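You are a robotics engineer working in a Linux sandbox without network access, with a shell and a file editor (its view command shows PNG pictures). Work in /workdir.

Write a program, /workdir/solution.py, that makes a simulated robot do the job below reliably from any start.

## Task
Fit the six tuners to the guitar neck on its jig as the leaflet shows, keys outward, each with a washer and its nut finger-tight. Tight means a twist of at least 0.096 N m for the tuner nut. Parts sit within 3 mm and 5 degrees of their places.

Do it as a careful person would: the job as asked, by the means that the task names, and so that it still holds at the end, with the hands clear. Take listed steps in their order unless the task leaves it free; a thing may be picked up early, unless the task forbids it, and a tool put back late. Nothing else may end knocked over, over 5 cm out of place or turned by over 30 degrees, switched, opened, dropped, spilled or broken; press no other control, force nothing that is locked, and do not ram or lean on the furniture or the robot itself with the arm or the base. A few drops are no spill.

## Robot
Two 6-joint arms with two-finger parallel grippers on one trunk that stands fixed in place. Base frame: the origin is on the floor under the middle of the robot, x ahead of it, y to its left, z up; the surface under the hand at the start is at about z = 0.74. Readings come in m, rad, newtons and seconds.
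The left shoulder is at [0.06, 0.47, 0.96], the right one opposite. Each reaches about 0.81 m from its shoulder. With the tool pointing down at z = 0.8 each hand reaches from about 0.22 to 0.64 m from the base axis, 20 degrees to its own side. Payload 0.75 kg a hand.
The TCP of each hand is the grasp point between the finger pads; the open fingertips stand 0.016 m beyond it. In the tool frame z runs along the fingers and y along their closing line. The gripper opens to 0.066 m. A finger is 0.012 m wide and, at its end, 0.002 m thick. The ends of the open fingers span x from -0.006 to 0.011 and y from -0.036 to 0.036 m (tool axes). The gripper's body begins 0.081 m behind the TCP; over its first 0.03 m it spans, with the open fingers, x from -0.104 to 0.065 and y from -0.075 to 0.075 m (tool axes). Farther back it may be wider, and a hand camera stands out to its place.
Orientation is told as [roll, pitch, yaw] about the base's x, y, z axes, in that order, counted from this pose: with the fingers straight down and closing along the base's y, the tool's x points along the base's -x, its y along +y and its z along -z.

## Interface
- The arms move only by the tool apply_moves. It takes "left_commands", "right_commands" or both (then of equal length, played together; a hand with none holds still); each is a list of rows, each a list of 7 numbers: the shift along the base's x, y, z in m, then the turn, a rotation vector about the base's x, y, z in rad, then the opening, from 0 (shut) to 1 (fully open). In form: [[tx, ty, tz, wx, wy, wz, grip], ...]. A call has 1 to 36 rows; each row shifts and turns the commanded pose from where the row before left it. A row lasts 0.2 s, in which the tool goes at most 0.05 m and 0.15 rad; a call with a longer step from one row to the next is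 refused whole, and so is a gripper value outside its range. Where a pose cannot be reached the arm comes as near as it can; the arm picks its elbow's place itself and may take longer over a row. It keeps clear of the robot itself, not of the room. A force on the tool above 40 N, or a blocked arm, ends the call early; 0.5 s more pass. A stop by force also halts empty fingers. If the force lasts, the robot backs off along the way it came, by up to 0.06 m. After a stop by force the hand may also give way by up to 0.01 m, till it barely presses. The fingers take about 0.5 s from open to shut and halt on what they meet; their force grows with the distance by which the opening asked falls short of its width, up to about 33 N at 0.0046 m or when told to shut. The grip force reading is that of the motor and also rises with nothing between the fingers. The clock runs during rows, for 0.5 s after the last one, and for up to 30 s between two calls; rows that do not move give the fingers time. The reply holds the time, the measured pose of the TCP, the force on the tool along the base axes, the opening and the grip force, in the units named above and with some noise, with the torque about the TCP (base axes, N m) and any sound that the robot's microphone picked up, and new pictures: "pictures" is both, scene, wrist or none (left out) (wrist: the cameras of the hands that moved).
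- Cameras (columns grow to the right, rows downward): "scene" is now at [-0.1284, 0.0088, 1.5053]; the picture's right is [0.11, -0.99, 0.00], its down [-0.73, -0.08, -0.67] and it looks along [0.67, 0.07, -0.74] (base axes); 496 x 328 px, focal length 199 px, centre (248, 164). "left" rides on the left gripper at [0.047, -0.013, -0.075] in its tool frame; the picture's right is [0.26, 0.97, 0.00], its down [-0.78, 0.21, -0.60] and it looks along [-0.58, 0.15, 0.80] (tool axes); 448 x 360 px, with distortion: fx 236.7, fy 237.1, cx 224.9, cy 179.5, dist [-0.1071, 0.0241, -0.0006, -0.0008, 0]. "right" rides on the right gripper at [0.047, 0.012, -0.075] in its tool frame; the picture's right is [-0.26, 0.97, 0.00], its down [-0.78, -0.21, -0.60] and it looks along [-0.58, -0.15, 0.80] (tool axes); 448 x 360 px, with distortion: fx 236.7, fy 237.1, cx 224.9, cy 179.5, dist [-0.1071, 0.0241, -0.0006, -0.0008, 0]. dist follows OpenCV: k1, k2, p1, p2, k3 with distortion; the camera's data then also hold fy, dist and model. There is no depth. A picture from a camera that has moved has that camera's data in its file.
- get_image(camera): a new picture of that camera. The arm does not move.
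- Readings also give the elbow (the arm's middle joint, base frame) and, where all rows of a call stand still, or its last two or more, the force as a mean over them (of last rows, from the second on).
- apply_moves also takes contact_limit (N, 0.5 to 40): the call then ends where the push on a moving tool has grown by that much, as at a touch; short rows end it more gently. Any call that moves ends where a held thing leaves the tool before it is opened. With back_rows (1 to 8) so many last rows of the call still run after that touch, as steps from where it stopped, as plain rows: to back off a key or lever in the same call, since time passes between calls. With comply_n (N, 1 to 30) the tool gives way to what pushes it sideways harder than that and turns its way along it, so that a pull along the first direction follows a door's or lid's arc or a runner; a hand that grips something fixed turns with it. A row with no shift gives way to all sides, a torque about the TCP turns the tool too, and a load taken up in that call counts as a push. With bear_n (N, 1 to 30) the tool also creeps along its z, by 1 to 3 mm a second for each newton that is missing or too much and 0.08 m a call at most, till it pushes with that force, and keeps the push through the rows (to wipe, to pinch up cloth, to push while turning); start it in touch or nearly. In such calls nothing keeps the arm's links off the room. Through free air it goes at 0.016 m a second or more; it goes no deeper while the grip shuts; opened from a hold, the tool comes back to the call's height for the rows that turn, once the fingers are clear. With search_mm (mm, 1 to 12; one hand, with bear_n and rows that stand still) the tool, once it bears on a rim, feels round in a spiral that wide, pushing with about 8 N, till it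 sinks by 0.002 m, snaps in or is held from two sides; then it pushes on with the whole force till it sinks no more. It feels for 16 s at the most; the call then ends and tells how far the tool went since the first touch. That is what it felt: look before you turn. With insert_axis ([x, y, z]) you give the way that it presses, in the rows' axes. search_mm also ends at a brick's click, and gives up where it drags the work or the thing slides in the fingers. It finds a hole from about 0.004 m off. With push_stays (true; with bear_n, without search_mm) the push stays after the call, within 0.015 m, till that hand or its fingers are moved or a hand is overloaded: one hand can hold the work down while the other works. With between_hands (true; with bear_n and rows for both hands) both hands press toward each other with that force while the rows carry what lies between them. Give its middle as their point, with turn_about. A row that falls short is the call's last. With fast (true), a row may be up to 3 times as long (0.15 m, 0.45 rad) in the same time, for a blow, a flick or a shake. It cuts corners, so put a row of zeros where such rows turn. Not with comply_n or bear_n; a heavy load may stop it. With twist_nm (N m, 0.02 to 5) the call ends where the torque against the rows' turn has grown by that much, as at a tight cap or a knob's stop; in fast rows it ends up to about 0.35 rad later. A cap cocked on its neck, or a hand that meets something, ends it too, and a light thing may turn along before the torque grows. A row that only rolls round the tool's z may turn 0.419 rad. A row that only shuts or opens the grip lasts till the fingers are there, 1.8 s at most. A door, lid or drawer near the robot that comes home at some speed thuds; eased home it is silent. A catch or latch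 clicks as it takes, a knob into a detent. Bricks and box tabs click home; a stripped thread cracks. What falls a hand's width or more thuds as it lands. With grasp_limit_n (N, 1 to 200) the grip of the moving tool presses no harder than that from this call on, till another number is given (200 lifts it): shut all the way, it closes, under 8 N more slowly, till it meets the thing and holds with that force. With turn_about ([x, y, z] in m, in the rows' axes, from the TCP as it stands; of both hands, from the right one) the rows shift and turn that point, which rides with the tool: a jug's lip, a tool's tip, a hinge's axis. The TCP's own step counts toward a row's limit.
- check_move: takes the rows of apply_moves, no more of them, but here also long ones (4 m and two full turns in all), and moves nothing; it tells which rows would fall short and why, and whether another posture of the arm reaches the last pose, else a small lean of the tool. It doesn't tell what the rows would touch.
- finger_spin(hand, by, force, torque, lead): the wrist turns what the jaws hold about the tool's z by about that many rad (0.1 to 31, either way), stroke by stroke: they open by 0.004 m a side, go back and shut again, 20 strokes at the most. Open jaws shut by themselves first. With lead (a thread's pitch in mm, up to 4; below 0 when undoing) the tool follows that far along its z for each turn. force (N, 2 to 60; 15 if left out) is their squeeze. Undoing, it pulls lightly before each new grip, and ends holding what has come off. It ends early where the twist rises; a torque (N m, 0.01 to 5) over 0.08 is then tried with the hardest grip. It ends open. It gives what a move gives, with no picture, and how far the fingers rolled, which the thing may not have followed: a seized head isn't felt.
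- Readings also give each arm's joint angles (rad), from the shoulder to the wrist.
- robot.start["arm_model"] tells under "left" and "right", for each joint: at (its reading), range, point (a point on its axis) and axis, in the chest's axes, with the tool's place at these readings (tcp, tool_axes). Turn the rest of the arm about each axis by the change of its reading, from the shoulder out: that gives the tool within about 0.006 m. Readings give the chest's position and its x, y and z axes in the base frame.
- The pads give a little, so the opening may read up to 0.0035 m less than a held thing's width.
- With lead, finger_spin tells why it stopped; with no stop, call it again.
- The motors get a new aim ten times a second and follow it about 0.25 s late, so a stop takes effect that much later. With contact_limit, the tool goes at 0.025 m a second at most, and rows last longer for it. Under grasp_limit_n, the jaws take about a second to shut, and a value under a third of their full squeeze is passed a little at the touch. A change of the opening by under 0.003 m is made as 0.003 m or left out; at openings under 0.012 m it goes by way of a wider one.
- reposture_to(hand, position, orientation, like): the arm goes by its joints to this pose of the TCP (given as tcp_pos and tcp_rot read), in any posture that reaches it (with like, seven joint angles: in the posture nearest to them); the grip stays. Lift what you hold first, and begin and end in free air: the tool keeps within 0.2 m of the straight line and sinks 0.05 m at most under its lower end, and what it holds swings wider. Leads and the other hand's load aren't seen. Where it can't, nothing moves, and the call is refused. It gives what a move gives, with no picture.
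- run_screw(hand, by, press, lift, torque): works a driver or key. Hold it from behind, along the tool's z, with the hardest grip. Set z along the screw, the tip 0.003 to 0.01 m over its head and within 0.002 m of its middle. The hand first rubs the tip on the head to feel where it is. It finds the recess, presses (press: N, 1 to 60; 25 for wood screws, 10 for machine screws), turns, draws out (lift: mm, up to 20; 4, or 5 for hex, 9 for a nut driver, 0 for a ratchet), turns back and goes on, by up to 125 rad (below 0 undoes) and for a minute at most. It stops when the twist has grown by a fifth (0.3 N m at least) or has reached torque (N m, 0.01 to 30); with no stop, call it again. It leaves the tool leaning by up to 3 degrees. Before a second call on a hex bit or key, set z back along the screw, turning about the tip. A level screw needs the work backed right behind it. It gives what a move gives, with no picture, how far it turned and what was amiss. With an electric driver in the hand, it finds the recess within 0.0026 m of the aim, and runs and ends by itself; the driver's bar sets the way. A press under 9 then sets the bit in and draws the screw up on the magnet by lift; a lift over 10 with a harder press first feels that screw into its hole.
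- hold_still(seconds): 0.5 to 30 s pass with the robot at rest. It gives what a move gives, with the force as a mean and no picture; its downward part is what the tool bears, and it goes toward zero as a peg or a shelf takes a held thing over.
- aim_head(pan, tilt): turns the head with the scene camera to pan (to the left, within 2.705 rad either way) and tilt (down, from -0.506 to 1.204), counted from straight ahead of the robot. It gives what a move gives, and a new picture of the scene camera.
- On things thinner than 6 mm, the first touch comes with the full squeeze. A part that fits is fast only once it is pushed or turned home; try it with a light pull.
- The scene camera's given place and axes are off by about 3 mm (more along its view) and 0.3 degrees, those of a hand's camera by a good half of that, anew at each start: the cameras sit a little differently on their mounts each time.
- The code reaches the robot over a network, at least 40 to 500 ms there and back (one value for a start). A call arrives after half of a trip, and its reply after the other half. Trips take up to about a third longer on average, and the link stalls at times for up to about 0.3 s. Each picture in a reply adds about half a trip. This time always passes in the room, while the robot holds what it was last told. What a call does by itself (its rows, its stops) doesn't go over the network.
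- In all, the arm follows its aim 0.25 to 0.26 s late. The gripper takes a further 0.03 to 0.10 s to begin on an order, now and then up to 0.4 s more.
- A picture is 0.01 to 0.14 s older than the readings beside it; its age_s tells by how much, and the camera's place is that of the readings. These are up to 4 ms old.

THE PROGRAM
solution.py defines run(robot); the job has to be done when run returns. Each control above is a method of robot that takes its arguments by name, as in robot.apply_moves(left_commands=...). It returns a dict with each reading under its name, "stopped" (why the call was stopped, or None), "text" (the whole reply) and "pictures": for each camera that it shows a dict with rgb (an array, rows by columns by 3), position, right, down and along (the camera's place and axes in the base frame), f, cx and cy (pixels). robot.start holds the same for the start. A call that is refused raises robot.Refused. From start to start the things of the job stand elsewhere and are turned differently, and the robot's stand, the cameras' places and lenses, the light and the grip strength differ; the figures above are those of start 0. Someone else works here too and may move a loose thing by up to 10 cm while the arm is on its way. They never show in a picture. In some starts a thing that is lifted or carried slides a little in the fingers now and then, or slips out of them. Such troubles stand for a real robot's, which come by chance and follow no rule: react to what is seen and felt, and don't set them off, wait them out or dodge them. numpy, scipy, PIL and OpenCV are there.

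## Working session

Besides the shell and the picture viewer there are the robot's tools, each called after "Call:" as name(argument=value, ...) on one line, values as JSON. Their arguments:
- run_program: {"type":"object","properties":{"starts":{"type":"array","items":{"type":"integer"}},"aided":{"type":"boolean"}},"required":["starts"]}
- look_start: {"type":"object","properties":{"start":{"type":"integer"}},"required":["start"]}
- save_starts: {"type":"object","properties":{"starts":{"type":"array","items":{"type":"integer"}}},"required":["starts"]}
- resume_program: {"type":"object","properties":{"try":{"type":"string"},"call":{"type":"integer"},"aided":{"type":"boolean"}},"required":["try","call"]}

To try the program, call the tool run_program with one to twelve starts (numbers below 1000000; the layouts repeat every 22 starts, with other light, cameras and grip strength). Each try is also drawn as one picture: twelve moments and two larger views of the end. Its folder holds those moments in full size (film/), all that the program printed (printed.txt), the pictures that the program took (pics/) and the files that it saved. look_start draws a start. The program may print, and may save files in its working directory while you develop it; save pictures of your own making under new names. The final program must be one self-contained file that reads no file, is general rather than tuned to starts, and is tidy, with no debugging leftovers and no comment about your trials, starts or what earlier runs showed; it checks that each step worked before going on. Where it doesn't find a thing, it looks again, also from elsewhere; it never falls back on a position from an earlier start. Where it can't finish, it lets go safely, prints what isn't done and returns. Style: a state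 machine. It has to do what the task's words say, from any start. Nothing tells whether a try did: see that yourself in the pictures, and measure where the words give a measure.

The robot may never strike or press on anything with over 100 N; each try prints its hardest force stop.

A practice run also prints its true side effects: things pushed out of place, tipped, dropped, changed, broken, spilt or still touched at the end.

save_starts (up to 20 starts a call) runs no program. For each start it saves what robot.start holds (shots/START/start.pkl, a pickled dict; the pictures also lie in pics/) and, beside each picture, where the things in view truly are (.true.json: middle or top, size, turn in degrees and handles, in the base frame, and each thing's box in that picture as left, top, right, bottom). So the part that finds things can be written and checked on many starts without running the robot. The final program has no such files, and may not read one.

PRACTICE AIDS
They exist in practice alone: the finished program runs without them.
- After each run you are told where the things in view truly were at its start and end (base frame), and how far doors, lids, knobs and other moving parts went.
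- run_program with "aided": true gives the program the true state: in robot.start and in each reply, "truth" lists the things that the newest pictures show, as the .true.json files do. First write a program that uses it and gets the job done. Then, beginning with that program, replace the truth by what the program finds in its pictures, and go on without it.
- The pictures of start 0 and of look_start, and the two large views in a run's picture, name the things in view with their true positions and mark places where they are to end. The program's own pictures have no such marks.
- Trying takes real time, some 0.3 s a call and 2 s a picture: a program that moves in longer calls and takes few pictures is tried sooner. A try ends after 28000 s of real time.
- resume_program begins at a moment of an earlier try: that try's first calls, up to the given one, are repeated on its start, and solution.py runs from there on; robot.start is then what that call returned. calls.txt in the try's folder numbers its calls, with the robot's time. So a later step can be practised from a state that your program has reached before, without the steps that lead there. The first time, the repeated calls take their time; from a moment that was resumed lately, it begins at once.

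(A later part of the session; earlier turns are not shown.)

```bash
cd /workdir && grep -H "Not finished" runs/059_*/out.txt | cut -c1-250; cat dev/src/00_base.py dev/src/05_gripper.py dev/src/10_hand.py
```

```text
runs/059_start79/out.txt:Not finished: no hand can turn a nut, and recover was tried too often. Still to be done: 0 tuners into their pockets, 0 washers, 2 nuts.
runs/059_start81/out.txt:Not finished: a nut is lost, and look_again was tried too often. Still to be done: 0 tuners into their pockets, 0 washers, 3 nuts.
runs/059_start85/out.txt:Not finished: no tuner can be reached, and recover was tried too often. Still to be done: 1 tuners into their pockets, the neck onto them, 6 washers, 6 nuts.
"""Fit six tuners, washers and nuts to a guitar neck on its jig."""

from collections import Counter

import cv2
import numpy as np
from scipy.ndimage import map_coordinates
from scipy.optimize import least_squares, linear_sum_assignment
from scipy.spatial import ConvexHull
from scipy.spatial.transform import Rotation

MM = 0.001
DEG = np.pi / 180
UP = np.array([0.0, 0.0, 1.0])
TABLE = 0.74


class Trouble(Exception):
    """A step could not be carried out."""


class Lost(Trouble):
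    """The part is no longer between the fingers."""


# ---------------------------------------------------------------- geometry

def norm(v, axis=None):
    return np.linalg.norm(v, axis=axis)


def unit(v):
    return v / np.maximum(np.linalg.norm(v, axis=-1, keepdims=True), 1e-12)


def wrap(angle, period=2 * np.pi):
    return (angle + period / 2) % period - period / 2


def rot_z(a):
    c, s = np.cos(a), np.sin(a)
    return np.array([[c, -s, 0], [s, c, 0], [0, 0, 1.0]])


def rot_y(a):
    c, s = np.cos(a), np.sin(a)
    return np.array([[c, 0, s], [0, 1.0, 0], [-s, 0, c]])


def rot(vector):
    return cv2.Rodrigues(np.asarray(vector, float))[0]


def rotvec(matrix):
    return Rotation.from_matrix(matrix).as_rotvec()


def frame(R=np.eye(3), p=(0, 0, 0)):
    T = np.eye(4)
    T[:3, :3], T[:3, 3] = R, p
    return T


def flat(p, yaw=0.0):
    return frame(rot_z(yaw), p)


def inverse(T):
    return frame(T[:3, :3].T, -T[:3, :3].T @ T[:3, 3])


def place(T, points):
    return np.asarray(points, float) @ T[:3, :3].T + T[:3, 3]


def moved(T, shift):
    T = T.copy()
    T[..., :3, 3] += shift
    return T


def raised(T, height):
    return moved(T, UP * height)


def turned(T, R, about):
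    return frame(R @ T[:3, :3], about + R @ (T[:3, 3] - about))


def yaw_of(T):
    return np.arctan2(T[1, 0], T[0, 0])


def heading(T):
    """A tool pose's yaw, whatever its lean."""
    return np.arctan2(-T[0, 1], T[1, 1])


def tilt_of(T):
    return np.arccos(np.clip(T[2, 2], -1, 1))


def angle_between(A, B):
    return norm(rotvec(A[:3, :3] @ B[:3, :3].T))


def between(start, goal, step=0.02):
    """Poses along the straight line from start to goal, the start left out."""
    shift, turn = goal[:3, 3] - start[:3, 3], rotvec(goal[:3, :3] @ start[:3, :3].T)
    count = int(max(norm(shift) / step, norm(turn) / 0.1) + 0.99)
    return [frame(rot(turn * k) @ start[:3, :3], start[:3, 3] + shift * k) for k in np.arange(1, count + 1) / max(count, 1)]


def attitude(yaw, lean):
    """Tool axes; a positive lean turns the hand camera towards looking straight down."""
    return rot_z(yaw) @ rot_y(np.pi + lean)


def tool_at(point, R, held=(0, 0, 0)):
    """The tool pose with axes R that puts the tool-frame point `held` at `point`."""
    return frame(R, np.asarray(point) - R @ np.asarray(held, float))


def rectangle(x0, x1, y0, y1):
    return np.array([[x0, y0], [x1, y0], [x1, y1], [x0, y1]])


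def circle(centre, radius, count):
    """Points, tangents and outward normals round a level circle."""
    angles = np.arange(count) * 2 * np.pi / count
    normals = np.c_[np.cos(angles), np.sin(angles), np.zeros(count)]
    return np.asarray(centre) + normals * radius, np.cross(UP, normals), normals


def polygon(corners, z, spacing, trim=0.12):
    """Points, tangents and outward normals along an anticlockwise polygon at the level z."""
    corners = np.c_[np.asarray(corners, float), np.full(len(corners), z)]
    points, tangents = [], []
    for a, b in zip(corners, np.roll(corners, -1, 0)):
        ks = np.linspace(trim, 1 - trim, max(int(norm(b - a) / spacing), 2))[:, None]
        points.append(a + (b - a) * ks)
        tangents.append(np.tile(unit(b - a), (len(ks), 1)))
    tangents = np.vstack(tangents)
    return np.vstack(points), tangents, np.cross(tangents, UP)


def joined(parts):
    return [np.vstack(column) for column in zip(*parts)]


def prism(corners, z0, z1):
    return np.array([[x, y, z] for x, y in np.asarray(corners)[:, :2] for z in (z0, z1)])


def cylinder(radius, z0, z1):
    return prism(circle((0, 0, 0), radius, 12)[0], z0, z1)


def lattice(xs, ys, zs):
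    return np.stack(np.meshgrid(xs, ys, zs, indexing="ij"), -1).reshape(-1, 3)


def steps(low, high, step):
    return np.linspace(low, high, int(np.ceil((high - low) / step)) + 1)


# ---------------------------------------------------------------- the gripper's shape (tool frame)

TIP_X, TIP_Z = (-0.0025, 0.0094), 0.0152
PAD = np.array([0.0034, 0, 0.0092])
FULL_OPENING, FULL_GRIP = 0.066, 200
HAND_BODY = [prism(rectangle(-0.035, 0.035, -0.080, 0.080), -0.2, -0.060),
             prism(rectangle(0.030, 0.067, -0.040, 0.040), -0.105, -0.075),
             prism(rectangle(-0.110, -0.030, -0.040, 0.040), -0.145, -0.092)]


def tips_at(point, yaw, lean):
    """The tool pose with the pads either side of the upright through the point, and the fingers' lowest corner level with it."""
    return tool_at(point + UP * 0.006 * (np.cos(lean) + abs(np.sin(lean))), attitude(yaw, lean), PAD)


def tips_on(point, yaw, lean):
    """The tool pose with the lowest half millimetre of the fingertips either side of the point."""
    inset = min(0.0006 / max(abs(np.tan(lean)), 1e-3), 0.006) * (-1 if lean < 0 else 1)
    return tool_at(point + rot_z(yaw)[:, 0] * inset, attitude(yaw, lean), [TIP_X[int(lean < 0)], 0, TIP_Z])


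def finger_hull(side, opening):
    half = opening / 2
    corners = []
    for back, low, high, thick in ((0, 0, 0, 0.003), (0.02, -0.0072, 0.0035, 0.0115), (0.045, -0.0165, 0.011, 0.024),
                                   (0.066, -0.0245, 0.019, 0.045)):
        corners += [[x, side * (half + y), TIP_Z - back]
                    for x in (TIP_X[0] + low, TIP_X[1] + high) for y in (0.109 * back, thick)]
    return np.array(corners)


class Shape:
    """The gripper at one opening, as convex solids."""

    def __init__(self, opening):
        solids = [finger_hull(-1, opening), finger_hull(1, opening), *HAND_BODY]
        self.corners = np.vstack(solids)
        self.faces = [np.unique(ConvexHull(solid).equations.round(6), axis=0) for solid in solids]

    def lowest(self, T):
        return place(T, self.corners)[:, 2].min()

    def clearance(self, T, points):
        """The least gap to the table and to the given points; negative where they overlap."""
        local = place(inverse(T), points)
        local = local[(np.abs(local - [-0.02, 0, -0.09]) < [0.105, 0.095, 0.125]).all(1)]
        gaps = [(local @ faces[:, :3].T + faces[:, 3]).max(1).min(initial=0.015) for faces in self.faces]
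        return min(self.lowest(T) - TABLE, *gaps)


OPEN_HAND = Shape(FULL_OPENING)


# ---------------------------------------------------------------- arms

UPPER_ARM, FOREARM, WRIST_TO_TCP = 0.30594, 0.300, 0.1997
CREEP = 0.07
STIFFNESS = np.array([43, 265, 227, 10.4, 37.1, 10.4])
STAND_FRONT, STAND_TOP = 0.167, 0.824
LEAFLET_SIZE, LEAFLET_SLOPE = (0.21, 0.265), 0.45
CLEAR_LEVEL = TABLE + 0.075


class Hand:
    """One arm: its kinematics, its calibration and moves that allow for joint friction.

    `joints` are the angles as the motors read them; poses are true ones, with the calibration
    applied. `slack` is how far each joint's aim is ahead of the joint.
    """

    def __init__(self, robot, name):
        self.robot, self.name = robot, name
        start = robot.start
        self.shoulder = np.add(start["arm_model"][name]["point"][1], start["chest position"])
        self.offsets, self.shift, self.tip = np.zeros(6), np.zeros(3), np.zeros(3)
        self.slack = np.zeros(6)
        self.grip = 1.0
        self.leaflet = None
        self.note(start)
        self.given_mount = inverse(self.forward(self.joints)) @ camera_pose(start["pictures"][name])
        self.mount = self.given_mount

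    def forward(self, q):
        upper = rot_z(q[0]) @ rot_y(q[1])
        fore = upper @ rot_y(q[2])
        R = fore @ rot_z(q[3]) @ rot_y(q[4]) @ rot_z(q[5])
        return frame(R, self.shoulder + UPPER_ARM * upper[:, 2] + FOREARM * fore[:, 2] + WRIST_TO_TCP * R[:, 2])

    def backward(self, T):
        """The joint angles for a pose, or for each of a stack of poses."""
        x, y, z = np.moveaxis(T[..., :3, 3] - WRIST_TO_TCP * T[..., :3, 2] - self.shoulder, -1, 0)
        elbow = np.arccos(np.clip((x * x + y * y + z * z - UPPER_ARM ** 2 - FOREARM ** 2) / (2 * UPPER_ARM * FOREARM), -1, 1))
        waist = np.arctan2(y, x)
        lift = np.arctan2(np.hypot(x, y), z) - np.arctan2(FOREARM * np.sin(elbow), UPPER_ARM + FOREARM * np.cos(elbow))
        fore = Rotation.from_euler("ZY", np.stack([waist, lift + elbow], -1).reshape(-1, 2)).inv().as_matrix()
        M = fore.reshape(T[..., :3, :3].shape) @ T[..., :3, :3]
        return np.stack([waist, lift, elbow, np.arctan2(M[..., 1, 2], M[..., 0, 2]), np.arccos(np.clip(M[..., 2, 2], -1, 1)),
                         np.arctan2(M[..., 2, 1], -M[..., 2, 0])], -1)

    def jacobian(self, q):
        upper = rot_z(q[0]) @ rot_y(q[1])
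        fore = upper @ rot_y(q[2])
        T = self.forward(q)
        elbow = self.shoulder + UPPER_ARM * upper[:, 2]
        wrist = elbow + FOREARM * fore[:, 2]
        axes = np.array([UP, upper[:, 1], upper[:, 1], fore[:, 2], (fore @ rot_z(q[3]))[:, 1], T[:3, 2]])
        arms = T[:3, 3] - np.array([self.shoulder, self.shoulder, elbow, wrist, wrist, wrist])
        return np.vstack([np.cross(axes, arms).T, axes.T])

    def pose_at(self, q):
        return moved(self.forward(q + self.offsets), self.shift) @ flat(self.tip)

    def joints_for(self, T):
        return self.backward(moved(T @ flat(-self.tip), -self.shift)) - self.offsets

    @property
    def pose(self):
        return self.pose_at(self.joints)

    def margin(self, T):
        """How far (roughly in rad) a pose, or each of a stack, lies inside the arm's range."""
        waist, lift, elbow, twist, bend, roll = np.moveaxis(self.joints_for(T), -1, 0)
        span = UPPER_ARM * np.sin(lift) + FOREARM * np.sin(lift + elbow)
        return np.min([elbow - 0.42, (1.4 - lift) * 2, (span - 0.2) * 8, 2.95 - np.abs(roll), 1.9 - np.abs(twist),
                       bend - 0.24, 2.05 - bend, 1.0 - waist * np.sign(self.shoulder[1])], axis=0)

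    def friction(self, q):
        return np.array([6.3, 6.0 + 9.5 * np.sin(max(q[1], 0)), 8.3, 2.2, 2.2, 5.2]) * 0.001

    def aim_for(self, q, slack):
        """The commanded pose that holds the joints at q against gravity."""
        span = UPPER_ARM * np.sin(q[1]) + FOREARM * np.sin(q[1] + q[2])
        return self.forward(q + slack + [0, -0.045 * span, 0, 0, 0, 0])

    def note(self, reply):
        R = Rotation.from_euler("xyz", reply[self.name + "_tcp_rot"]).as_matrix() @ rot_y(np.pi)
        self.joints = self.backward(frame(R, reply[self.name + "_tcp_pos"]))
        self.opening = reply[self.name + "_opening"]
        self.reply = reply
        return reply

    def send(self, rows, **options):
        rows = np.array(rows, float)
        rows[:, :6] = np.diff(np.round(np.cumsum(rows[:, :6], 0), 4), axis=0, prepend=0)
        for first in range(0, len(rows), 36):
            chunk = rows[first:first + 36].tolist()
            reply = self.note(self.robot.apply_moves(**{self.name + "_commands": chunk}, **options))
            if reply["stopped"]:
                self.slack = np.zeros(6)
                if "left the tool" in reply["stopped"]:
                    raise Lost("a part slipped out of the fingers")
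                if "torque grew" not in reply["stopped"]:
                    raise Trouble("the hand met something")
                break
        return reply

    def rows_through(self, poses, pace=1.0, since=None):
        """Rows that take the tool through the poses, with each joint's friction taken up ahead.

        While something holds the tool back, the rows must go on from the pose last asked for, `since`.
        """
        q, rows = self.joints if since is None else self.joints_for(since), []
        aim = self.aim_for(q, self.slack)
        for T in poses:
            target = self.joints_for(T)
            limit = self.friction(target) * 0.9
            self.slack = np.clip(self.slack + 6 * (target - q), -limit, limit)
            new = self.aim_for(target, self.slack)
            shift, turn = new[:3, 3] - aim[:3, 3], rotvec(new[:3, :3] @ aim[:3, :3].T)
            parts = int(max(norm(shift) / (0.045 * pace), norm(turn) / (0.145 * pace))) + 1
            rows += [[*shift / parts, *turn / parts, self.grip]] * parts
            q, aim = target, new
        return rows

    def follow(self, poses, pace=1.0, since=None, **options):
        return self.send(self.rows_through(poses, pace, since), **options)

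    def go(self, goal, step=0.02, **options):
        """Go to the goal in a straight line."""
        return self.follow(between(self.pose, goal, step) or [goal], **options)

    def allows(self, T):
        """Whether the robot would let the tool go from here to the pose."""
        aim, new = self.aim_for(self.joints, self.slack), self.aim_for(self.joints_for(T), 0)
        row = [*(new - aim)[:3, 3], *rotvec(new[:3, :3] @ aim[:3, :3].T), self.grip]
        return "short" not in self.robot.check_move(**{self.name + "_commands": [np.round(row, 4).tolist()]})["text"]

    def swing(self, start, goal):
        """Poses from start to goal: the wrist goes straight and the hand's joints turn evenly."""
        a, b = self.joints_for(start), self.joints_for(goal)
        wrists = [T[:3, 3] - WRIST_TO_TCP * T[:3, 2] for T in (start, goal)]
        count = int(max(norm(goal[:3, 3] - start[:3, 3]) / 0.035, (norm((b - a)[3:]) + abs(b[0] - a[0])) / 0.125)) + 1
        poses = []
        for k in np.arange(1, count + 1) / count:
            T = self.pose_at(a + (b - a) * k)
            T[:3, 3] = wrists[0] + (wrists[1] - wrists[0]) * k + WRIST_TO_TCP * T[:3, 2]
            T[2, 3] = start[2, 3] + (goal[2, 3] - start[2, 3]) * k
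            poses.append(T)
        return poses

    def keep_off(self, T, height):
        """The pose lifted over the height and over the robot's stand, and drawn back from the leaflet."""
        T = raised(T, max(height - OPEN_HAND.lowest(T), 0))
        if self.leaflet is not None:
            x, y, z = place(inverse(self.leaflet) @ T, OPEN_HAND.corners).T
            depth = (x - LEAFLET_SLOPE * z + 0.02)[(np.abs(y) < LEAFLET_SIZE[0] + 0.03) & (z < LEAFLET_SIZE[1] + 0.03)]
            T = moved(T, -self.leaflet[:3, 0] * depth.max(initial=0))
        x, _, z = place(T, OPEN_HAND.corners).T
        return raised(T, (STAND_TOP + 0.02 - z[x < STAND_FRONT + 0.02]).max(initial=0))

    def travel(self, goal, height=CLEAR_LEVEL, **options):
        """Rise until the gripper is over the height, cross over and come down on the goal."""
        here = self.pose
        top, over = self.keep_off(here, height), self.keep_off(goal, height)
        poses = between(here, top) + [self.keep_off(T, height) for T in self.swing(top, over)] + between(over, goal, 0.012)
        return self.follow(poses, **options)

    def point_jacobian(self, held):
        J = self.jacobian(self.joints)
        return J[:3] + np.cross(J[3:].T, self.pose[:3, :3] @ held).T

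    def give(self, held):
        """The matrix that turns a force on the tool-frame point into how far the soft joints let it yield."""
        J = self.point_jacobian(held)
        return J / STIFFNESS @ J.T

    def nudge(self, shift, held=(0, 0, 0), **options):
        """One small straight step, sized so that the tool-frame point `held` moves by `shift` in spite of friction."""
        q, to_point = self.joints, self.point_jacobian(held)
        to_joints, limit = np.linalg.inv(self.jacobian(q))[:, :3], self.friction(q) * 0.92

        def motion(step):
            lead = self.slack + to_joints @ step
            return lead - np.clip(lead, -limit, limit) * (1 - CREEP)

        step = np.array(shift, float)
        for _ in range(80):
            step += 0.6 * (shift - to_point @ motion(step))
        step = np.round(step * min(1, 0.03 / max(norm(step), 1e-9)), 4)
        lead, expected = self.slack + to_joints @ step, motion(step)
        reply = self.send([[*step, 0, 0, 0, self.grip]], **options)
        if not reply["stopped"]:
            self.slack = np.clip(lead - 0.65 * expected - 0.35 * (self.joints - q), -limit, limit)
        return reply

    def lead(self, shift, held, way):
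        """Aim so far beyond the tool-frame point, on top of what friction takes when it goes its way."""
        q, to_joints = self.joints, np.linalg.inv(self.jacobian(self.joints))[:, :3]
        friction = self.friction(q) * 0.92 * np.clip(to_joints @ way * 10, -1, 1)
        step = np.round(shift + self.point_jacobian(held) @ (friction - self.slack), 4)
        parts = int(norm(step) / 0.012) + 1
        self.send([[*step / parts, 0, 0, 0, self.grip]] * parts)
        self.slack = self.slack + to_joints @ step - (self.joints - q)

    def press(self, force, held, way):
        """Going its way, the tool-frame point is to push on what it meets with about this force."""
        self.lead(self.give(held) @ force, held, way)

    def touch_down(self, goal, held, beyond):
        """Sink over the goal until the tool-frame point will go no lower, or is so far beyond it; gives the height left."""
        stalls = 0
        for _ in range(25):
            error = self.error(goal, held)
            if stalls >= (2 if error[2] > -0.0025 else 4) or error[2] > beyond:
                break
            self.lead(np.r_[0.6 * error[:2], -0.003 - 0.002 * stalls], held, -UP)
            stalls = stalls + 1 if self.error(goal, held)[2] - error[2] < MM else 0
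        trace("    down", _, -self.error(goal, held) * 1e3, stalls)
        return -self.error(goal, held)[2]

    def ease(self):
        """Stop pushing."""
        self.lead(np.zeros(3), PAD, np.zeros(3))

    def error(self, goal, held):
        return place(goal, held) - place(self.pose, held)

    def settle(self, goal, held=(0, 0, 0), across=0.4 * MM, height=0.8 * MM, angle=0.7 * DEG, tries=14):
        """Bring the tool-frame point `held` to where the goal pose has it."""
        for _ in range(3):
            if angle_between(goal, self.pose) > angle:
                self.go(goal)
        for _ in range(tries):
            e = self.error(goal, held)
            if norm(e[:2]) < across and abs(e[2]) < height:
                return True
            if abs(e[2]) < height / 2:
                e[2] = 0
            self.nudge(e * 0.9, held)
        return False

    def kneel(self, goal, gap):
        """Rest the fingertips lightly on the surface that lies about so far under the goal, allowing for their skid."""
        aim = goal
        for _ in range(5):
            self.settle(aim, PAD, across=0.7 * MM, height=1.5 * MM, angle=np.pi, tries=8)
            self.touch_down(raised(aim, -gap), PAD, 0.005)
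            self.press(-UP * 0.4, PAD, -UP)
            error = self.error(raised(goal, -gap), PAD)
            if (np.abs(error @ rot_z(heading(goal))) < [1.5 * MM, 2.5 * MM, 2.5 * MM]).all():
                break
            aim = moved(goal, np.clip((aim - goal)[:3, 3] + 0.6 * error, -0.004, 0.004) * [1, 1, 0])

    def straddle(self, goal, width):
        """Settle with the jaws narrowed round a part. Moving them shakes the joints, so the place is checked after that."""
        for k in range(8):
            self.settle(goal, PAD, across=0.5 * MM, height=0.7 * MM, angle=1.5 * DEG if k == 0 else np.pi, tries=8)
            self.set_opening(width + (0.0045, 0.008)[k % 2])
            if (np.abs(self.error(goal, PAD) @ rot_z(heading(goal))) < [1.8 * MM, 0.6 * MM, 1.5 * MM]).all():
                break

    def set_opening(self, width, **options):
        self.grip = float(np.clip(width / FULL_OPENING, 0, 1))
        return self.send([[0, 0, 0, 0, 0, 0, self.grip]], **options)

    def look(self):
        """A picture from the hand camera, with the camera's calibrated pose."""
        picture = self.robot.get_image(camera=self.name)["pictures"][self.name]
        self.joints = self.backward(camera_pose(picture) @ inverse(self.given_mount))
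        return View(picture, self)
```

```bash
cd /workdir && cat dev/src/70_job.py dev/src/71_tuners.py
```

```text
# ---------------------------------------------------------------- the job

SURVEY_SPOTS = [(0.3, -0.32), (0.5, -0.4), (0.65, -0.2), (0.28, -0.12), (0.61, -0.03), (0.42, 0.05), (0.58, 0.15), (0.68, -0.38),
                (0.68, -0.08), (0.24, -0.42), (0.22, -0.22), (0.22, -0.03), (0.42, -0.25), (0.42, -0.1), (0.55, -0.12),
                (0.42, -0.52), (0.6, -0.52), (0.42, 0.22), (0.55, 0.05), (0.3, 0.12)]

TUNER_LEANS, TUNER_AZIMUTHS, _ = np.vstack([lattice([0, 12, 22, 30, 38, 45, -12, -24, -36, -44], range(0, 360, 10), [0]),
                                            lattice([-51, -55, -59], range(0, 360, 3), [0])]).T
TUNER_GRIPS = np.array([tool_at(UP * (0.025 if lean > -40 else 0.029), attitude(azimuth * DEG, lean * DEG),
                                PINCH + UP * (0 if lean > -40 else 0.003)) for lean, azimuth in zip(TUNER_LEANS, TUNER_AZIMUTHS)])
CARRYING_COST = 0.6 * (TUNER_LEANS / 45) ** 2
SEATING_COST = (CARRYING_COST + np.where(TUNER_LEANS < -24, np.inf, 1.2 * (TUNER_LEANS / 45) ** 2)
                + np.interp(np.abs(wrap(TUNER_AZIMUTHS, 360)), [0, 40, 70, 100, 135, 160], [4, 2.5, 0.6, 0, 0, 0.4]))
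REGRIP_COST = 2.0
TIP_IN, DRAG_FORCE, DRAG_WEIGHT, SWAY_FORCE = 5 * DEG, 1.3, 1.8, 0.8


NECK_GRIPS = [tool_at([0, NECK_BALANCE, 0.003 + 0.024 * np.sin(tilt * DEG) * 0.4], rot_y(tilt * DEG) @ attitude(yaw * DEG, lean * DEG), [0, 0, 0.006])
              for tilt in (0, 8, 15, 22) for lean, yaw in ((0, -90), (0, 90), (-15, -90), (-30, -90))]
NECK_OPENING = 0.06

RELAY_COST = 12
POST_YAWS = np.arange(0, 360, 10) * DEG
STROKE_OPENINGS, STROKE_GRIP, SNUG_TWIST, TIGHT_TWIST = (0.03, 0.025, 0.022), 23, 0.1, 0.16
PRISED_OPENING, LOWEST_TIPS = NUT_WIDTH - 0.00035, WASHER_TOP + 0.0019
FLAT = 60 * DEG

MOST_VISITS = {"find_things": 3, "search_tuners": 20, "pick_tuner": 50, "fetch_tuner": 14, "pick_neck": 8, "choose_ring": 40,
               "press_washer": 20, "check_nut": 70, "grip_nut": 400, "look_again": 2, "recover": 12}


class Job:
    """A state machine: each state is a method that does one step, checks it and returns the next state."""

    def __init__(self, robot):
        self.robot = robot
        self.left, self.right = self.hands = [Hand(robot, name) for name in ("left", "right")]
        self.room = Room()
        self.hand = self.cargo = self.trouble = self.failed_state = None
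        self.last_held, self.calibrated = np.array(SURVEY_SPOTS[0]), False
        self.failed_grips, self.failed_strays = [], []
        self.visits = Counter()

    def step(self, state):
        """Carry out one state and give the next."""
        name = state.__name__
        self.visits[name] += 1
        if self.visits[name] > MOST_VISITS.get(name, np.inf):
            self.trouble = f"{self.trouble or 'it did not work'}, and {name} was tried too often"
            return self.give_up
        try:
            return state()
        except (Trouble, self.robot.Refused) as trouble:
            trace("!! TROUBLE", type(trouble).__name__, trouble, self.robot.n)
            self.trouble, self.failed_state = trouble, name
            return None if state in (self.give_up, self.finish) else self.recover

    def next_step(self):
        room = self.room
        if not self.calibrated:
            return self.find_things
        if len(room.seated) < 6:
            return self.choose_tuner
        if not room.neck_on:
            return self.find_neck
        if len(room.tight) < len(room.nuts):
            return self.plan_strokes
        if len(room.tight) < 6:
            return self.choose_ring
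        return self.finish

    def finish(self):
        for hand in self.hands:
            self.park(hand)

    # ------------------------------------------------------------ looking

    def park(self, hand):
        spot = frame(attitude(0, 0), hand.shoulder + [0.24, 0.05 * np.sign(hand.shoulder[1]), 0])
        if norm(hand.pose[:3, 3] - spot[:3, 3]) > 0.03:
            hand.travel(spot, 0.87)

    def take(self, hand):
        """Have the table to this hand alone."""
        self.park(self.left if hand is self.right else self.right)
        return hand

    def overview(self, pan=0.0):
        for hand in self.hands:
            self.park(hand)
        return View(self.robot.aim_head(pan=pan, tilt=0.9)["pictures"]["scene"])

    def viewpoints(self, hand, target, distance, aside=0):
        """Free poses from which the hand's camera has the target in the middle or aside by some degrees, each with a cost."""
        ray = rot_y(aside * DEG) @ hand.mount[:3, 2]
        poses = np.array([tool_at(target, attitude(yaw * DEG, lean * DEG), hand.mount[:3, 3] + ray * distance)
                          for yaw in range(0, 360, 12) for lean in (37, 25, 12, 0, -12, -24)])
        obstacles = self.room.obstacles()
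        poses = poses[hand.margin(poses) > 0.1]
        poses = [T for T in poses if OPEN_HAND.clearance(T, obstacles) > 0.012]
        return [(np.arccos(-T[2, :3] @ ray) + 0.08 * abs(hand.joints_for(T)[5] - hand.joints[5]) + 0.01 * aside
                 + 0.3 * (hand is self.left), hand, T) for T in poses]

    def look_at(self, target, distance, hands=None, alone=True, asides=(0,)):
        """A hand picture of the target, from as nearly above as an arm can get."""
        for further in (1, 1.3, 1.7):
            choices = [choice for hand in hands or self.hands for aside in asides
                       for choice in self.viewpoints(hand, target, distance * further, aside)]
            if choices:
                _, hand, T = min(choices, key=lambda choice: choice[0])
                if alone:
                    self.take(hand)
                hand.grip = 1.0
                hand.travel(T)
                return hand.look()
        raise Trouble("no camera gets a view of the place")

    def relocate(self, guess, locate, distance, in_scene, hands=None):
        """A view and a fit of a thing, which may have been moved since it was last seen."""
        for _ in range(4):
            view = self.look_at(guess[:3, 3], distance, hands)
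            fit = locate(view, guess)
            trace("relocate", round(fit.share, 2), (fit.pose[:3, 3] - guess[:3, 3]) * 1e3, wrap(yaw_of(fit.pose) - yaw_of(guess)) / DEG)
            if fit.share > 0.5 and apart(fit.pose, guess) < 0.035:
                return view, fit.pose
            guess = fit.pose if fit.share > 0.5 else in_scene(self.overview(), guess)[0]
            guess = level(guess, guess[2, 3])
        raise Trouble("the neck or the peg board is no longer to be found")

    def sight_board(self):
        view, pose = self.relocate(self.room.board, locate_board, 0.2, spot_board)
        self.room.set_board(level(pose, BOARD_TOP))
        return view

    def sight_loose_neck(self):
        view, pose = self.relocate(self.room.neck, locate_loose_neck, 0.2, spot_neck, [self.right])
        if lies_on_table(pose):
            pose = self.room.neck_place = level(pose, TABLE + HEAD_THICKNESS)
        self.room.neck = pose
        return view

    # ------------------------------------------------------------ getting ready

    def find_things(self):
        room = self.room
        for pan in (0.0, 0.2, -0.2):
            scene = self.overview(pan)
            room.plate, plate = PLATE_PATTERN.search(scene, is_red(scene) * 100.0, flat([0.48, 0, PLATE_TOP]),
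                                                     np.array([0.2, 0.3]), (-5, 0, 5))
            room.leaflet, leaflet = find_leaflet(scene, room.plate)
            scene.hide(place(room.plate, JIG_POINTS))
            room.neck, neck = spot_neck(scene, flat([0.33, 0, TABLE + HEAD_THICKNESS]))
            room.board, board = spot_board(scene, flat([0.5, -0.2, BOARD_TOP]))
            trace("scores", plate, leaflet, neck, board)
            if min(plate, leaflet, neck, board) > 0.3:
                for hand in self.hands:
                    hand.leaflet = room.leaflet
                return self.calibrate_arms
        raise Trouble("the jig, the neck or the peg board was not found")

    def calibrate_arms(self):
        sightings = {}
        for hand in self.hands:
            self.take(hand)
            poses = []
            for distance in (0.187, 0.24, 0.3):
                if len(poses) < 20:
                    poses += [T for _, _, T in self.viewpoints(hand, self.room.plate[:3, 3], distance) if T[2, 3] > 0.81]
            chosen = [max(poses, key=lambda T: hand.joints_for(T)[5])]
            while len(chosen) < 6:
                chosen.append(max(poses, key=lambda T: min(angle_between(T, S) + 3 * norm(T[:3, 2] - S[:3, 2]) for S in chosen)))
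            views, sightings[hand] = [], []
            for T in sorted(chosen, key=lambda T: hand.joints_for(T)[5]):
                hand.travel(T)
                views.append(hand.look())
                fit = locate_plate(views[-1], self.room.plate)
                if fit.share > 0.5:
                    sightings[hand].append((hand.joints, inverse(views[-1].pose) @ fit.pose))
            hand.mount, share = fit_mount(hand, views)
            trace(hand.name, len(sightings[hand]), "fingers", share)
        self.room.plate, misfit = calibrate(sightings, self.room.plate)
        trace("plate", self.room.plate[:3, 3] * 1e3, yaw_of(self.room.plate) / DEG, misfit)
        return self.survey

    def note_tuners(self, view):
        """Add the loose tuners that the picture shows to the list, or put their poses right."""
        room = self.room
        for fit in find_tuners(view):
            T = level(fit.pose, TABLE)
            if norm(place(room.plate, JIG_POINTS)[:, :2] - T[:2, 3], 1).min() > 0.007:
                room.loose_tuners = [S for S in room.loose_tuners if apart(S, T) > 0.018] + [T]

    def survey(self):
        room = self.room
        view = self.sight_board()
        room.set_board(brass_end_ahead(view, room.board))
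        self.note_tuners(view)
        self.note_tuners(self.sight_loose_neck())
        self.calibrated = True
        trace("board", room.board[:3, 3] * 1e3, yaw_of(room.board) / DEG, "neck", room.neck[:3, 3] * 1e3, yaw_of(room.neck) / DEG)
        return self.search_tuners

    def search_spots(self, *first):
        """Places to look at; after a search that found nothing they are shifted."""
        shift = 0.04 * np.array([(0, 0), (1, -1), (-1, 1)][self.visits["look_again"] % 3])
        return [np.r_[shift + spot, TABLE] for spot in (*first, *SURVEY_SPOTS)]

    def look_again(self):
        self.failed_strays = []
        return self.next_step

    def search_tuners(self):
        """Find the tuners that stand on the table; when one has gone missing, also one that fell."""
        room = self.room
        missing = self.visits["search_tuners"] > 1
        for spot in self.search_spots(self.last_held, room.plate[:2, 3]) if missing else self.search_spots():
            if len(room.tuners()) >= 6:
                break
            view = self.look_at(spot, 0.22)
            self.note_tuners(view)
            rough = self.stray_tuner(view) if missing else None
            if rough is not None:
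                view = self.look_at(place(rough, [0.008, 0, 0.015]), 0.2)
                self.note_tuners(view)
                self.tuner = self.stray_tuner(view)
                if self.tuner is not None:
                    return self.fetch_tuner
        trace([(*(T[:2, 3] * 1e3).round(), round(yaw_of(T) / DEG)) for T in room.loose_tuners])
        if not room.loose_tuners:
            self.trouble = "a tuner is lost"
            return self.look_again
        return self.choose_tuner

    def stray_tuner(self, view):
        """The pose of a tuner in the picture that is neither in a pocket nor upright on the table; None without one."""
        room = self.room
        if len(room.tuners()) >= 6:
            return None
        for points in [place(T, solid) for T in room.tuners() + self.failed_strays for solid in TUNER_SOLIDS]:
            view.hide(points, 4)
        for points in place(room.board, BOARD_POINTS), place(room.neck, NECK_POINTS):
            view.hide(points, 4)
        return find_fallen_tuner(view, room.ground)
    # ------------------------------------------------------------ tuners into the pockets

    def efforts(self, part, grips, opening=None, least_gap=0.002):
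        """For each hand and grip, how awkward it is at the part's pose; with an opening, also whether it is free."""
        poses = part @ grips
        margins = np.array([np.minimum(hand.margin(poses), hand.margin(raised(poses, 0.06))) for hand in self.hands])
        costs = np.where(margins > 0.01, 0.15 / (0.05 + np.abs(margins)), np.inf)
        if opening:
            shape, obstacles = Shape(opening), self.room.obstacles(apart_from=part)
            obstacles = obstacles[norm(obstacles - part[:3, 3], 1) < 0.26]
            for k in np.flatnonzero(np.isfinite(costs).any(0)):
                gap = shape.clearance(poses[k], obstacles)
                costs[:, k] += np.interp(gap - least_gap, [0, 0.004], [1, 0]) if gap > least_gap else np.inf
        return costs

    def free_places(self, part, gap):
        """Places on the bare table, amid the things that are known to stand on it, where this part could be set down."""
        room = self.room
        known = np.array([T[:2, 3] for T in (room.plate, room.neck, room.neck_place, room.board, *room.loose_tuners)] + room.used_spots)
        faces = ConvexHull(known).equations
        obstacles = room.obstacles(apart_from=part)[::3, :2]
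        spots = [*lattice(steps(0.24, 0.72, 0.03), steps(-0.5, 0.2, 0.03), [0])[:, :2], part[:2, 3]]
        return [p for p in spots if (faces[:, :2] @ p + faces[:, 2]).max() < 0.01 and norm(obstacles - p, 1).min() > gap]

    def farthest_seat(self, done):
        return max(set(range(6)) - set(done), key=lambda k: norm(self.room.seat(k)[:3, 3] - self.right.shoulder))

    def seating_costs(self):
        """How awkward each hand and grip is at the pocket; grips that failed there count as worse."""
        costs = self.efforts(self.room.seat(self.seat), TUNER_GRIPS, 0.024) + SEATING_COST
        for seat, hand, grip in self.failed_grips:
            if seat == self.seat:
                costs[self.hands.index(hand)] += [0.5 * (angle_between(G, grip) < 25 * DEG) for G in TUNER_GRIPS]
        return costs

    def detours(self, tuner, pick, seating):
        """Plans that set the tuner down where a grip that suits the pocket will do, or at least nearer to the arm."""
        def by_way_of(spot, opening=None):
            there = self.efforts(spot, TUNER_GRIPS, opening)
            onward = min((there + CARRYING_COST + seating).min(), 20 + 30 * norm(spot[:3, 3] - self.right.shoulder))
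            return pick + there, REGRIP_COST + onward + 2 * apart(spot, tuner), tuner, spot

        spots = [flat([*p, TABLE], yaw) for p in self.free_places(tuner, 0.05) for yaw in np.arange(0, 360, 30) * DEG + p.sum() * 50]
        rough = sorted(map(by_way_of, spots), key=lambda plan: plan[0].min() + plan[1])
        return [by_way_of(plan[3], 0.032) for plan in rough[:24:3]]

    def adopt(self, plans, grips=TUNER_GRIPS):
        """Take the best of the plans: (costs by hand and grip, further cost, the tuner, where to set it down if at all)."""
        plans = [plan for plan in plans if np.isfinite(plan[0].min())]
        if not plans:
            raise Trouble("no tuner can be reached")
        costs, _, self.tuner, self.spot = min(plans, key=lambda plan: plan[0].min() + plan[1])
        hand, grip = np.unravel_index(costs.argmin(), costs.shape)
        self.hand, self.grip = self.hands[hand], grips[grip]
        trace("plan", self.hand.name, self.tuner[:2, 3] * 1e3, "lean", TUNER_LEANS[grip] if grips is TUNER_GRIPS else "-", "az", TUNER_AZIMUTHS[grip], "cost", round(costs.min(), 2), "seat", self.seat, "spot", None if self.spot is None else self.spot[:2, 3] * 1e3)

    def choose_tuner(self):
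        """Choose a tuner and a grip that puts it into the next pocket, or else a place from which that can be done."""
        room = self.room
        if not room.loose_tuners:
            return self.search_tuners
        self.seat = self.farthest_seat(room.seated)
        seating = self.seating_costs()
        picks = [self.efforts(T, TUNER_GRIPS, 0.032) + CARRYING_COST for T in room.loose_tuners]
        plans = [(pick + seating, 0, T, None) for pick, T in zip(picks, room.loose_tuners)]
        if min(plan[0].min() for plan in plans) > seating.min() + REGRIP_COST:
            for pick, T in zip(picks, room.loose_tuners):
                plans += self.detours(T, pick, seating)
        self.adopt(plans)
        return self.pick_tuner

    def forget(self, tuner):
        self.room.used_spots.append(tuner[:2, 3])
        self.room.loose_tuners = [T for T in self.room.loose_tuners if apart(T, tuner) > 0.018]

    def pick_tuner(self):
        room, hand, planned = self.room, self.hand, self.tuner
        view = self.look_at(place(planned, [0.012, 0, 0.01]), 0.17, [hand], asides=(0, 22))
        self.forget(planned)
        self.last_held = planned[:2, 3]
        self.note_tuners(view)
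        tuner = min(room.loose_tuners, key=lambda T: apart(T, planned), default=None)
        if tuner is None or apart(tuner, planned) > 0.012 or angle_between(tuner, planned) > 10 * DEG:
            trace("tuner not at its place")
            return self.search_tuners
        hand.grip = 0.03 / FULL_OPENING
        hand.travel(raised(tuner @ self.grip, 0.03))
        good_view = (tuner @ self.grip @ hand.mount)[2, 2] < -0.4
        if good_view:
            fit = Fit(hand.look(), whole_tuner_outline, tuner, spread(3, 0.3, 0.1, 5))
            trace("near", fit.count, round(fit.share, 2), (fit.pose[:3, 3] - tuner[:3, 3]) * 1e3)
            if fit.share < 0.45:
                return self.choose_tuner
            tuner = level(fit.pose, TABLE)
        self.forget(tuner)
        if not self.grip_tuner(tuner):
            return self.search_tuners
        if good_view:
            tuner = Fit(hand.look(), whole_tuner_outline, tuner, spread(2, 0.1, 0.5, 2), (4, 2.5, 1.5, 1.5)).pose
        self.hold("tuner", tuner, 0.003)
        self.tuner = level(tuner, TABLE)
        return self.seat_tuner if self.spot is None else self.set_tuner_down

    def grip_tuner(self, tuner):
        """Come down round the bush and shut the jaws; tells whether they hold it."""
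        hand = self.hand
        hand.go(tuner @ self.grip, 0.008)
        hand.settle(tuner @ self.grip, PINCH)
        hand.set_opening(0, grasp_limit_n=FULL_GRIP)
        if 0.0045 < hand.opening < 0.0105:
            return True
        trace("bad grip", hand.opening)
        self.let_go(hand, 0.03)
        return False

    def hold(self, cargo, part, least_opening):
        self.cargo, self.held, self.least_opening = cargo, inverse(self.hand.pose) @ part, least_opening

    def let_go(self, hand, opening, rise=0.03):
        if self.cargo:
            self.cargo, self.last_held = None, self.hand.pose[:2, 3]
        hand.set_opening(opening)
        hand.go(raised(hand.pose, rise), 0.01)

    def carry(self, goal, height):
        self.hand.travel(goal, height)
        self.check_grip()

    def check_grip(self):
        if self.hand.opening < self.least_opening:
            raise Lost("a part slipped out of the fingers")

    def set_tuner_down(self):
        hand = self.hand
        goal = self.spot @ inverse(self.held)
        self.carry(raised(goal, 0.016), CLEAR_LEVEL + 0.02)
        hand.settle(raised(goal, 0.013), self.held[:3, 3], across=3 * MM, height=3 * MM, angle=2 * DEG)
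        hand.touch_down(goal, self.held[:3, 3], 0.003)
        hand.ease()
        self.check_grip()
        self.room.loose_tuners.append(level(hand.pose @ self.held, TABLE))
        self.let_go(hand, 0.026)
        return self.choose_tuner

    def lower(self, goal, depth, most, step=1.5 * MM):
        """Take the held part down in small steps until it is at the depth over its goal; gives the height reached."""
        for _ in range(most):
            error = self.hand.error(goal, self.held[:3, 3])
            if -error[2] < depth:
                break
            self.hand.nudge(np.r_[0.7 * error[:2], -step], self.held[:3, 3])
        return -self.hand.error(goal, self.held[:3, 3])[2]

    def seat_tuner(self):
        """Tip the tuner towards the pocket's corner that is nearest to the shoulder, and line it up by a picture of both."""
        room, hand = self.room, self.hand
        rim = raised(room.seat(self.seat), POCKET_DEPTH)
        self.inward = unit((hand.shoulder - rim[:3, 3]) * [1, 1, 0])
        tipped = rim @ frame(rot(np.cross(UP, np.sign(self.inward @ rim[:3, :3])) * TIP_IN))
        hover = UP * 0.010 - self.inward * 0.013
        self.carry(moved(tipped @ inverse(self.held), hover), CLEAR_LEVEL + 0.02)
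        for turn in range(5):
            view = hand.look()
            if turn == 0:
                guesses = [hand.pose @ self.held @ flat((0, 0, 0), yaw * DEG) for yaw in (0, -8, 8)]
                fit = best_fit(view, whole_tuner_outline, guesses, spread(0.5, 0.2, 0.4, 2.5))
                trace("in hand", fit.count, round(fit.share, 2), (inverse(guesses[0]) @ fit.pose)[:3, 3] * 1e3, rotvec((inverse(guesses[0]) @ fit.pose)[:3, :3]) / DEG)
                if fit.share < 0.42:
                    return self.withdraw_tuner
                if fit.share > 0.55 and fit.count > 35:
                    self.held = inverse(hand.pose) @ fit.pose
            self.goal = self.see_plate(view) @ inverse(room.plate) @ tipped @ inverse(self.held)
            twist = rotvec(self.goal[:3, :3] @ hand.pose[:3, :3].T)
            if abs(twist[2]) < 0.7 * DEG and norm(twist[:2]) < 1.3 * DEG:
                break
            hand.go(moved(self.goal, hover))
            self.check_grip()
        return self.slide_tuner

    def see_plate(self, view):
        return Fit(view, plate_outline, self.room.plate, spread(1, 1, 0.1, 0.1), (4, 3, 2, 1.5)).pose

    def slide_tuner(self):
        """Dip the low corner into the pocket and draw it gently along the rim until both walls hold it."""
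        hand, foot, inward = self.hand, self.held[:3, 3], self.inward
        side, way = np.cross(UP, inward), inward - UP
        hand.settle(moved(self.goal, UP * 0.009 - inward * 0.013), foot, across=1.5 * MM, height=1.5 * MM, angle=np.pi)
        for _ in range(2):
            hand.nudge(way * 2 * MM + 0.7 * side * (side @ hand.error(self.goal, foot)), foot)
        offsets = []
        for sway, strength in ((0, 0.6), (0, 1), *[(1, 1), (-1, 1)] * 5):
            hand.press((inward * DRAG_FORCE - UP * DRAG_WEIGHT) * strength + side * sway * SWAY_FORCE, foot, way + side * sway)
            offsets.append(-hand.error(self.goal, foot))
            if offsets[-1] @ inward > 0.006 or abs(offsets[-1] @ side) > 0.014:
                return self.withdraw_tuner
            if len(offsets) > 3 and norm((offsets[-1] - offsets[-2])[:2]) < 1.3 * MM and offsets[-1] @ inward > -0.004:
                break
        return self.right_tuner

    def right_tuner(self):
        """Press the tuner down into the corner and set it upright there."""
        hand, foot = self.hand, self.held[:3, 3]
        hand.press(self.inward * 0.6 - UP * 1.5, foot, -UP)
        push = hand.give(foot) @ (self.inward * 0.5 - UP * 2.5)
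        upright = flat(place(hand.pose, foot), yaw_of(self.room.seat(self.seat))) @ inverse(self.held)
        hand.follow([moved(T, push) for T in between(hand.pose, upright, 0.0008)])
        depth = hand.error(self.goal, foot)[2]
        hand.follow([moved(upright, -hand.error(upright, foot))], since=moved(upright, push))
        self.check_grip()
        trace("sunk %.1f" % (depth * 1e3))
        if depth < 1.5 * MM:
            return self.withdraw_tuner
        self.let_go(hand, 0.024)
        return self.check_tuner

    def withdraw_tuner(self):
        """A tuner that didn't go in has turned in the fingers, so it is set down and gripped afresh."""
        self.hand.go(raised(self.hand.pose, 0.014), 0.005)
        self.failed_grips.append((self.seat, self.hand, self.grip))
        self.spot = self.tuner
        return self.set_tuner_down

    def seat_in(self, view, index):
        return self.see_plate(view) @ inverse(self.room.plate) @ self.room.seat(index)

    def check_tuner(self):
        """Look at the tuner aslant and from above."""
        room, hand = self.room, self.hand
        room.seated.append(self.seat)
        hand.set_opening(0.045)
        views = [hand.look(), self.look_at(place(room.seat(self.seat), UP * 0.02), 0.14, [hand])]
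        trace("truth", [(t['tilt'], t['foot_top_z']) for t in truths(self.robot, 'tuner') if apart(flat(t['centre']), room.seat(self.seat) @ flat([0.0145, 0, 0])) < 0.02])
        if all([sits_flat(view, self.seat_in(view, self.seat)) for view in views]):
            return self.next_step
        self.failed_grips.append((self.seat, hand, self.grip))
        return self.take_tuner_out

    def check_tuners(self):
        """Make sure that no tuner has been disturbed before the neck goes on."""
        view = self.look_at(self.room.plate[:3, 3], 0.18)
        for self.seat in range(6):
            if not sits_flat(view, self.seat_in(view, self.seat)):
                near = self.look_at(place(self.room.seat(self.seat), UP * 0.02), 0.14)
                if not sits_flat(near, self.seat_in(near, self.seat)):
                    return self.take_tuner_out
        self.room.tuners_checked = True
        return self.find_neck

    def take_tuner_out(self):
        """See where a tuner stands askew in its pocket."""
        room = self.room
        view = self.look_at(place(room.seat(self.seat), UP * 0.02), 0.14)
        seat = self.seat_in(view, self.seat)
        shift, likeness = find_post(view, seat, 0.011)
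        room.seated.remove(self.seat)
        trace("post", shift * 1e3, likeness)
        self.tuner, self.last_held = moved(seat, shift * 0.58 + UP * 0.002), seat[:2, 3]
        return self.fetch_tuner if likeness > 0.25 else self.search_tuners

    def plan_righting(self, tuner):
        """Plan to take a lying tuner from above and to tip it up so far that it drops onto its base."""
        post, bush = tuner[:3, 2], place(tuner, UP * 0.027)
        tips = np.r_[bush[:2], max(bush[2] - 0.006, self.room.ground(flat(bush), 0.018) + 0.0015)]
        along = np.arctan2(post[1], post[0])
        grips = inverse(tuner) @ np.array([tips_at(tips, along + turn, side * lean * DEG)
                                           for turn, side in ((0, 1), (np.pi, -1)) for lean in range(0, 50, 6)])
        picks, shape = self.efforts(tuner, grips, 0.022, 0.001), Shape(0.026)
        spots = [flat([*p, TABLE], yaw) for p in self.free_places(tuner, 0.05) for yaw in np.arange(0, 360, 30) * DEG + p.sum() * 50]
        plans = []
        for tilt in np.array([0, 10, 20, 28]) * DEG:
            rest = resting(rot(unit(np.cross(post, UP)) * (tilt_of(tuner) - tilt)) @ tuner[:3, :3])
            costs = picks + [0 if shape.lowest(rest @ G) > 0.006 else np.inf for G in grips]
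            if np.isfinite(costs.min()):
                rough = sorted(spots, key=lambda spot: (costs + self.efforts(spot @ rest, grips)).min() + 2 * apart(spot, tuner))
                plans += [(costs + self.efforts(spot @ rest, grips, 0.03), 8 * tilt ** 2, tuner, spot @ rest) for spot in rough[:90:3]]
        self.adopt(plans, grips)

    def fetch_tuner(self):
        """Grip a tuner that stands askew or has fallen over, to set it upright on the table."""
        tuner, self.seat = self.tuner, self.farthest_seat(self.room.seated)
        self.failed_strays.append(tuner)
        if tilt_of(tuner) > 50 * DEG:
            self.plan_righting(tuner)
        else:
            self.adopt(self.detours(tuner, self.efforts(tuner, TUNER_GRIPS, 0.026) + 3 * CARRYING_COST, self.seating_costs()))
        hand = self.take(self.hand)
        hand.grip = 0.023 / FULL_OPENING
        hand.travel(raised(tuner @ self.grip, 0.03))
        if not self.grip_tuner(tuner):
            return self.search_tuners
        self.failed_strays.pop()
        self.hold("tuner", tuner, 0.003)
        hand.go(raised(hand.pose, 0.014), 0.005)
        return self.set_tuner_down
```

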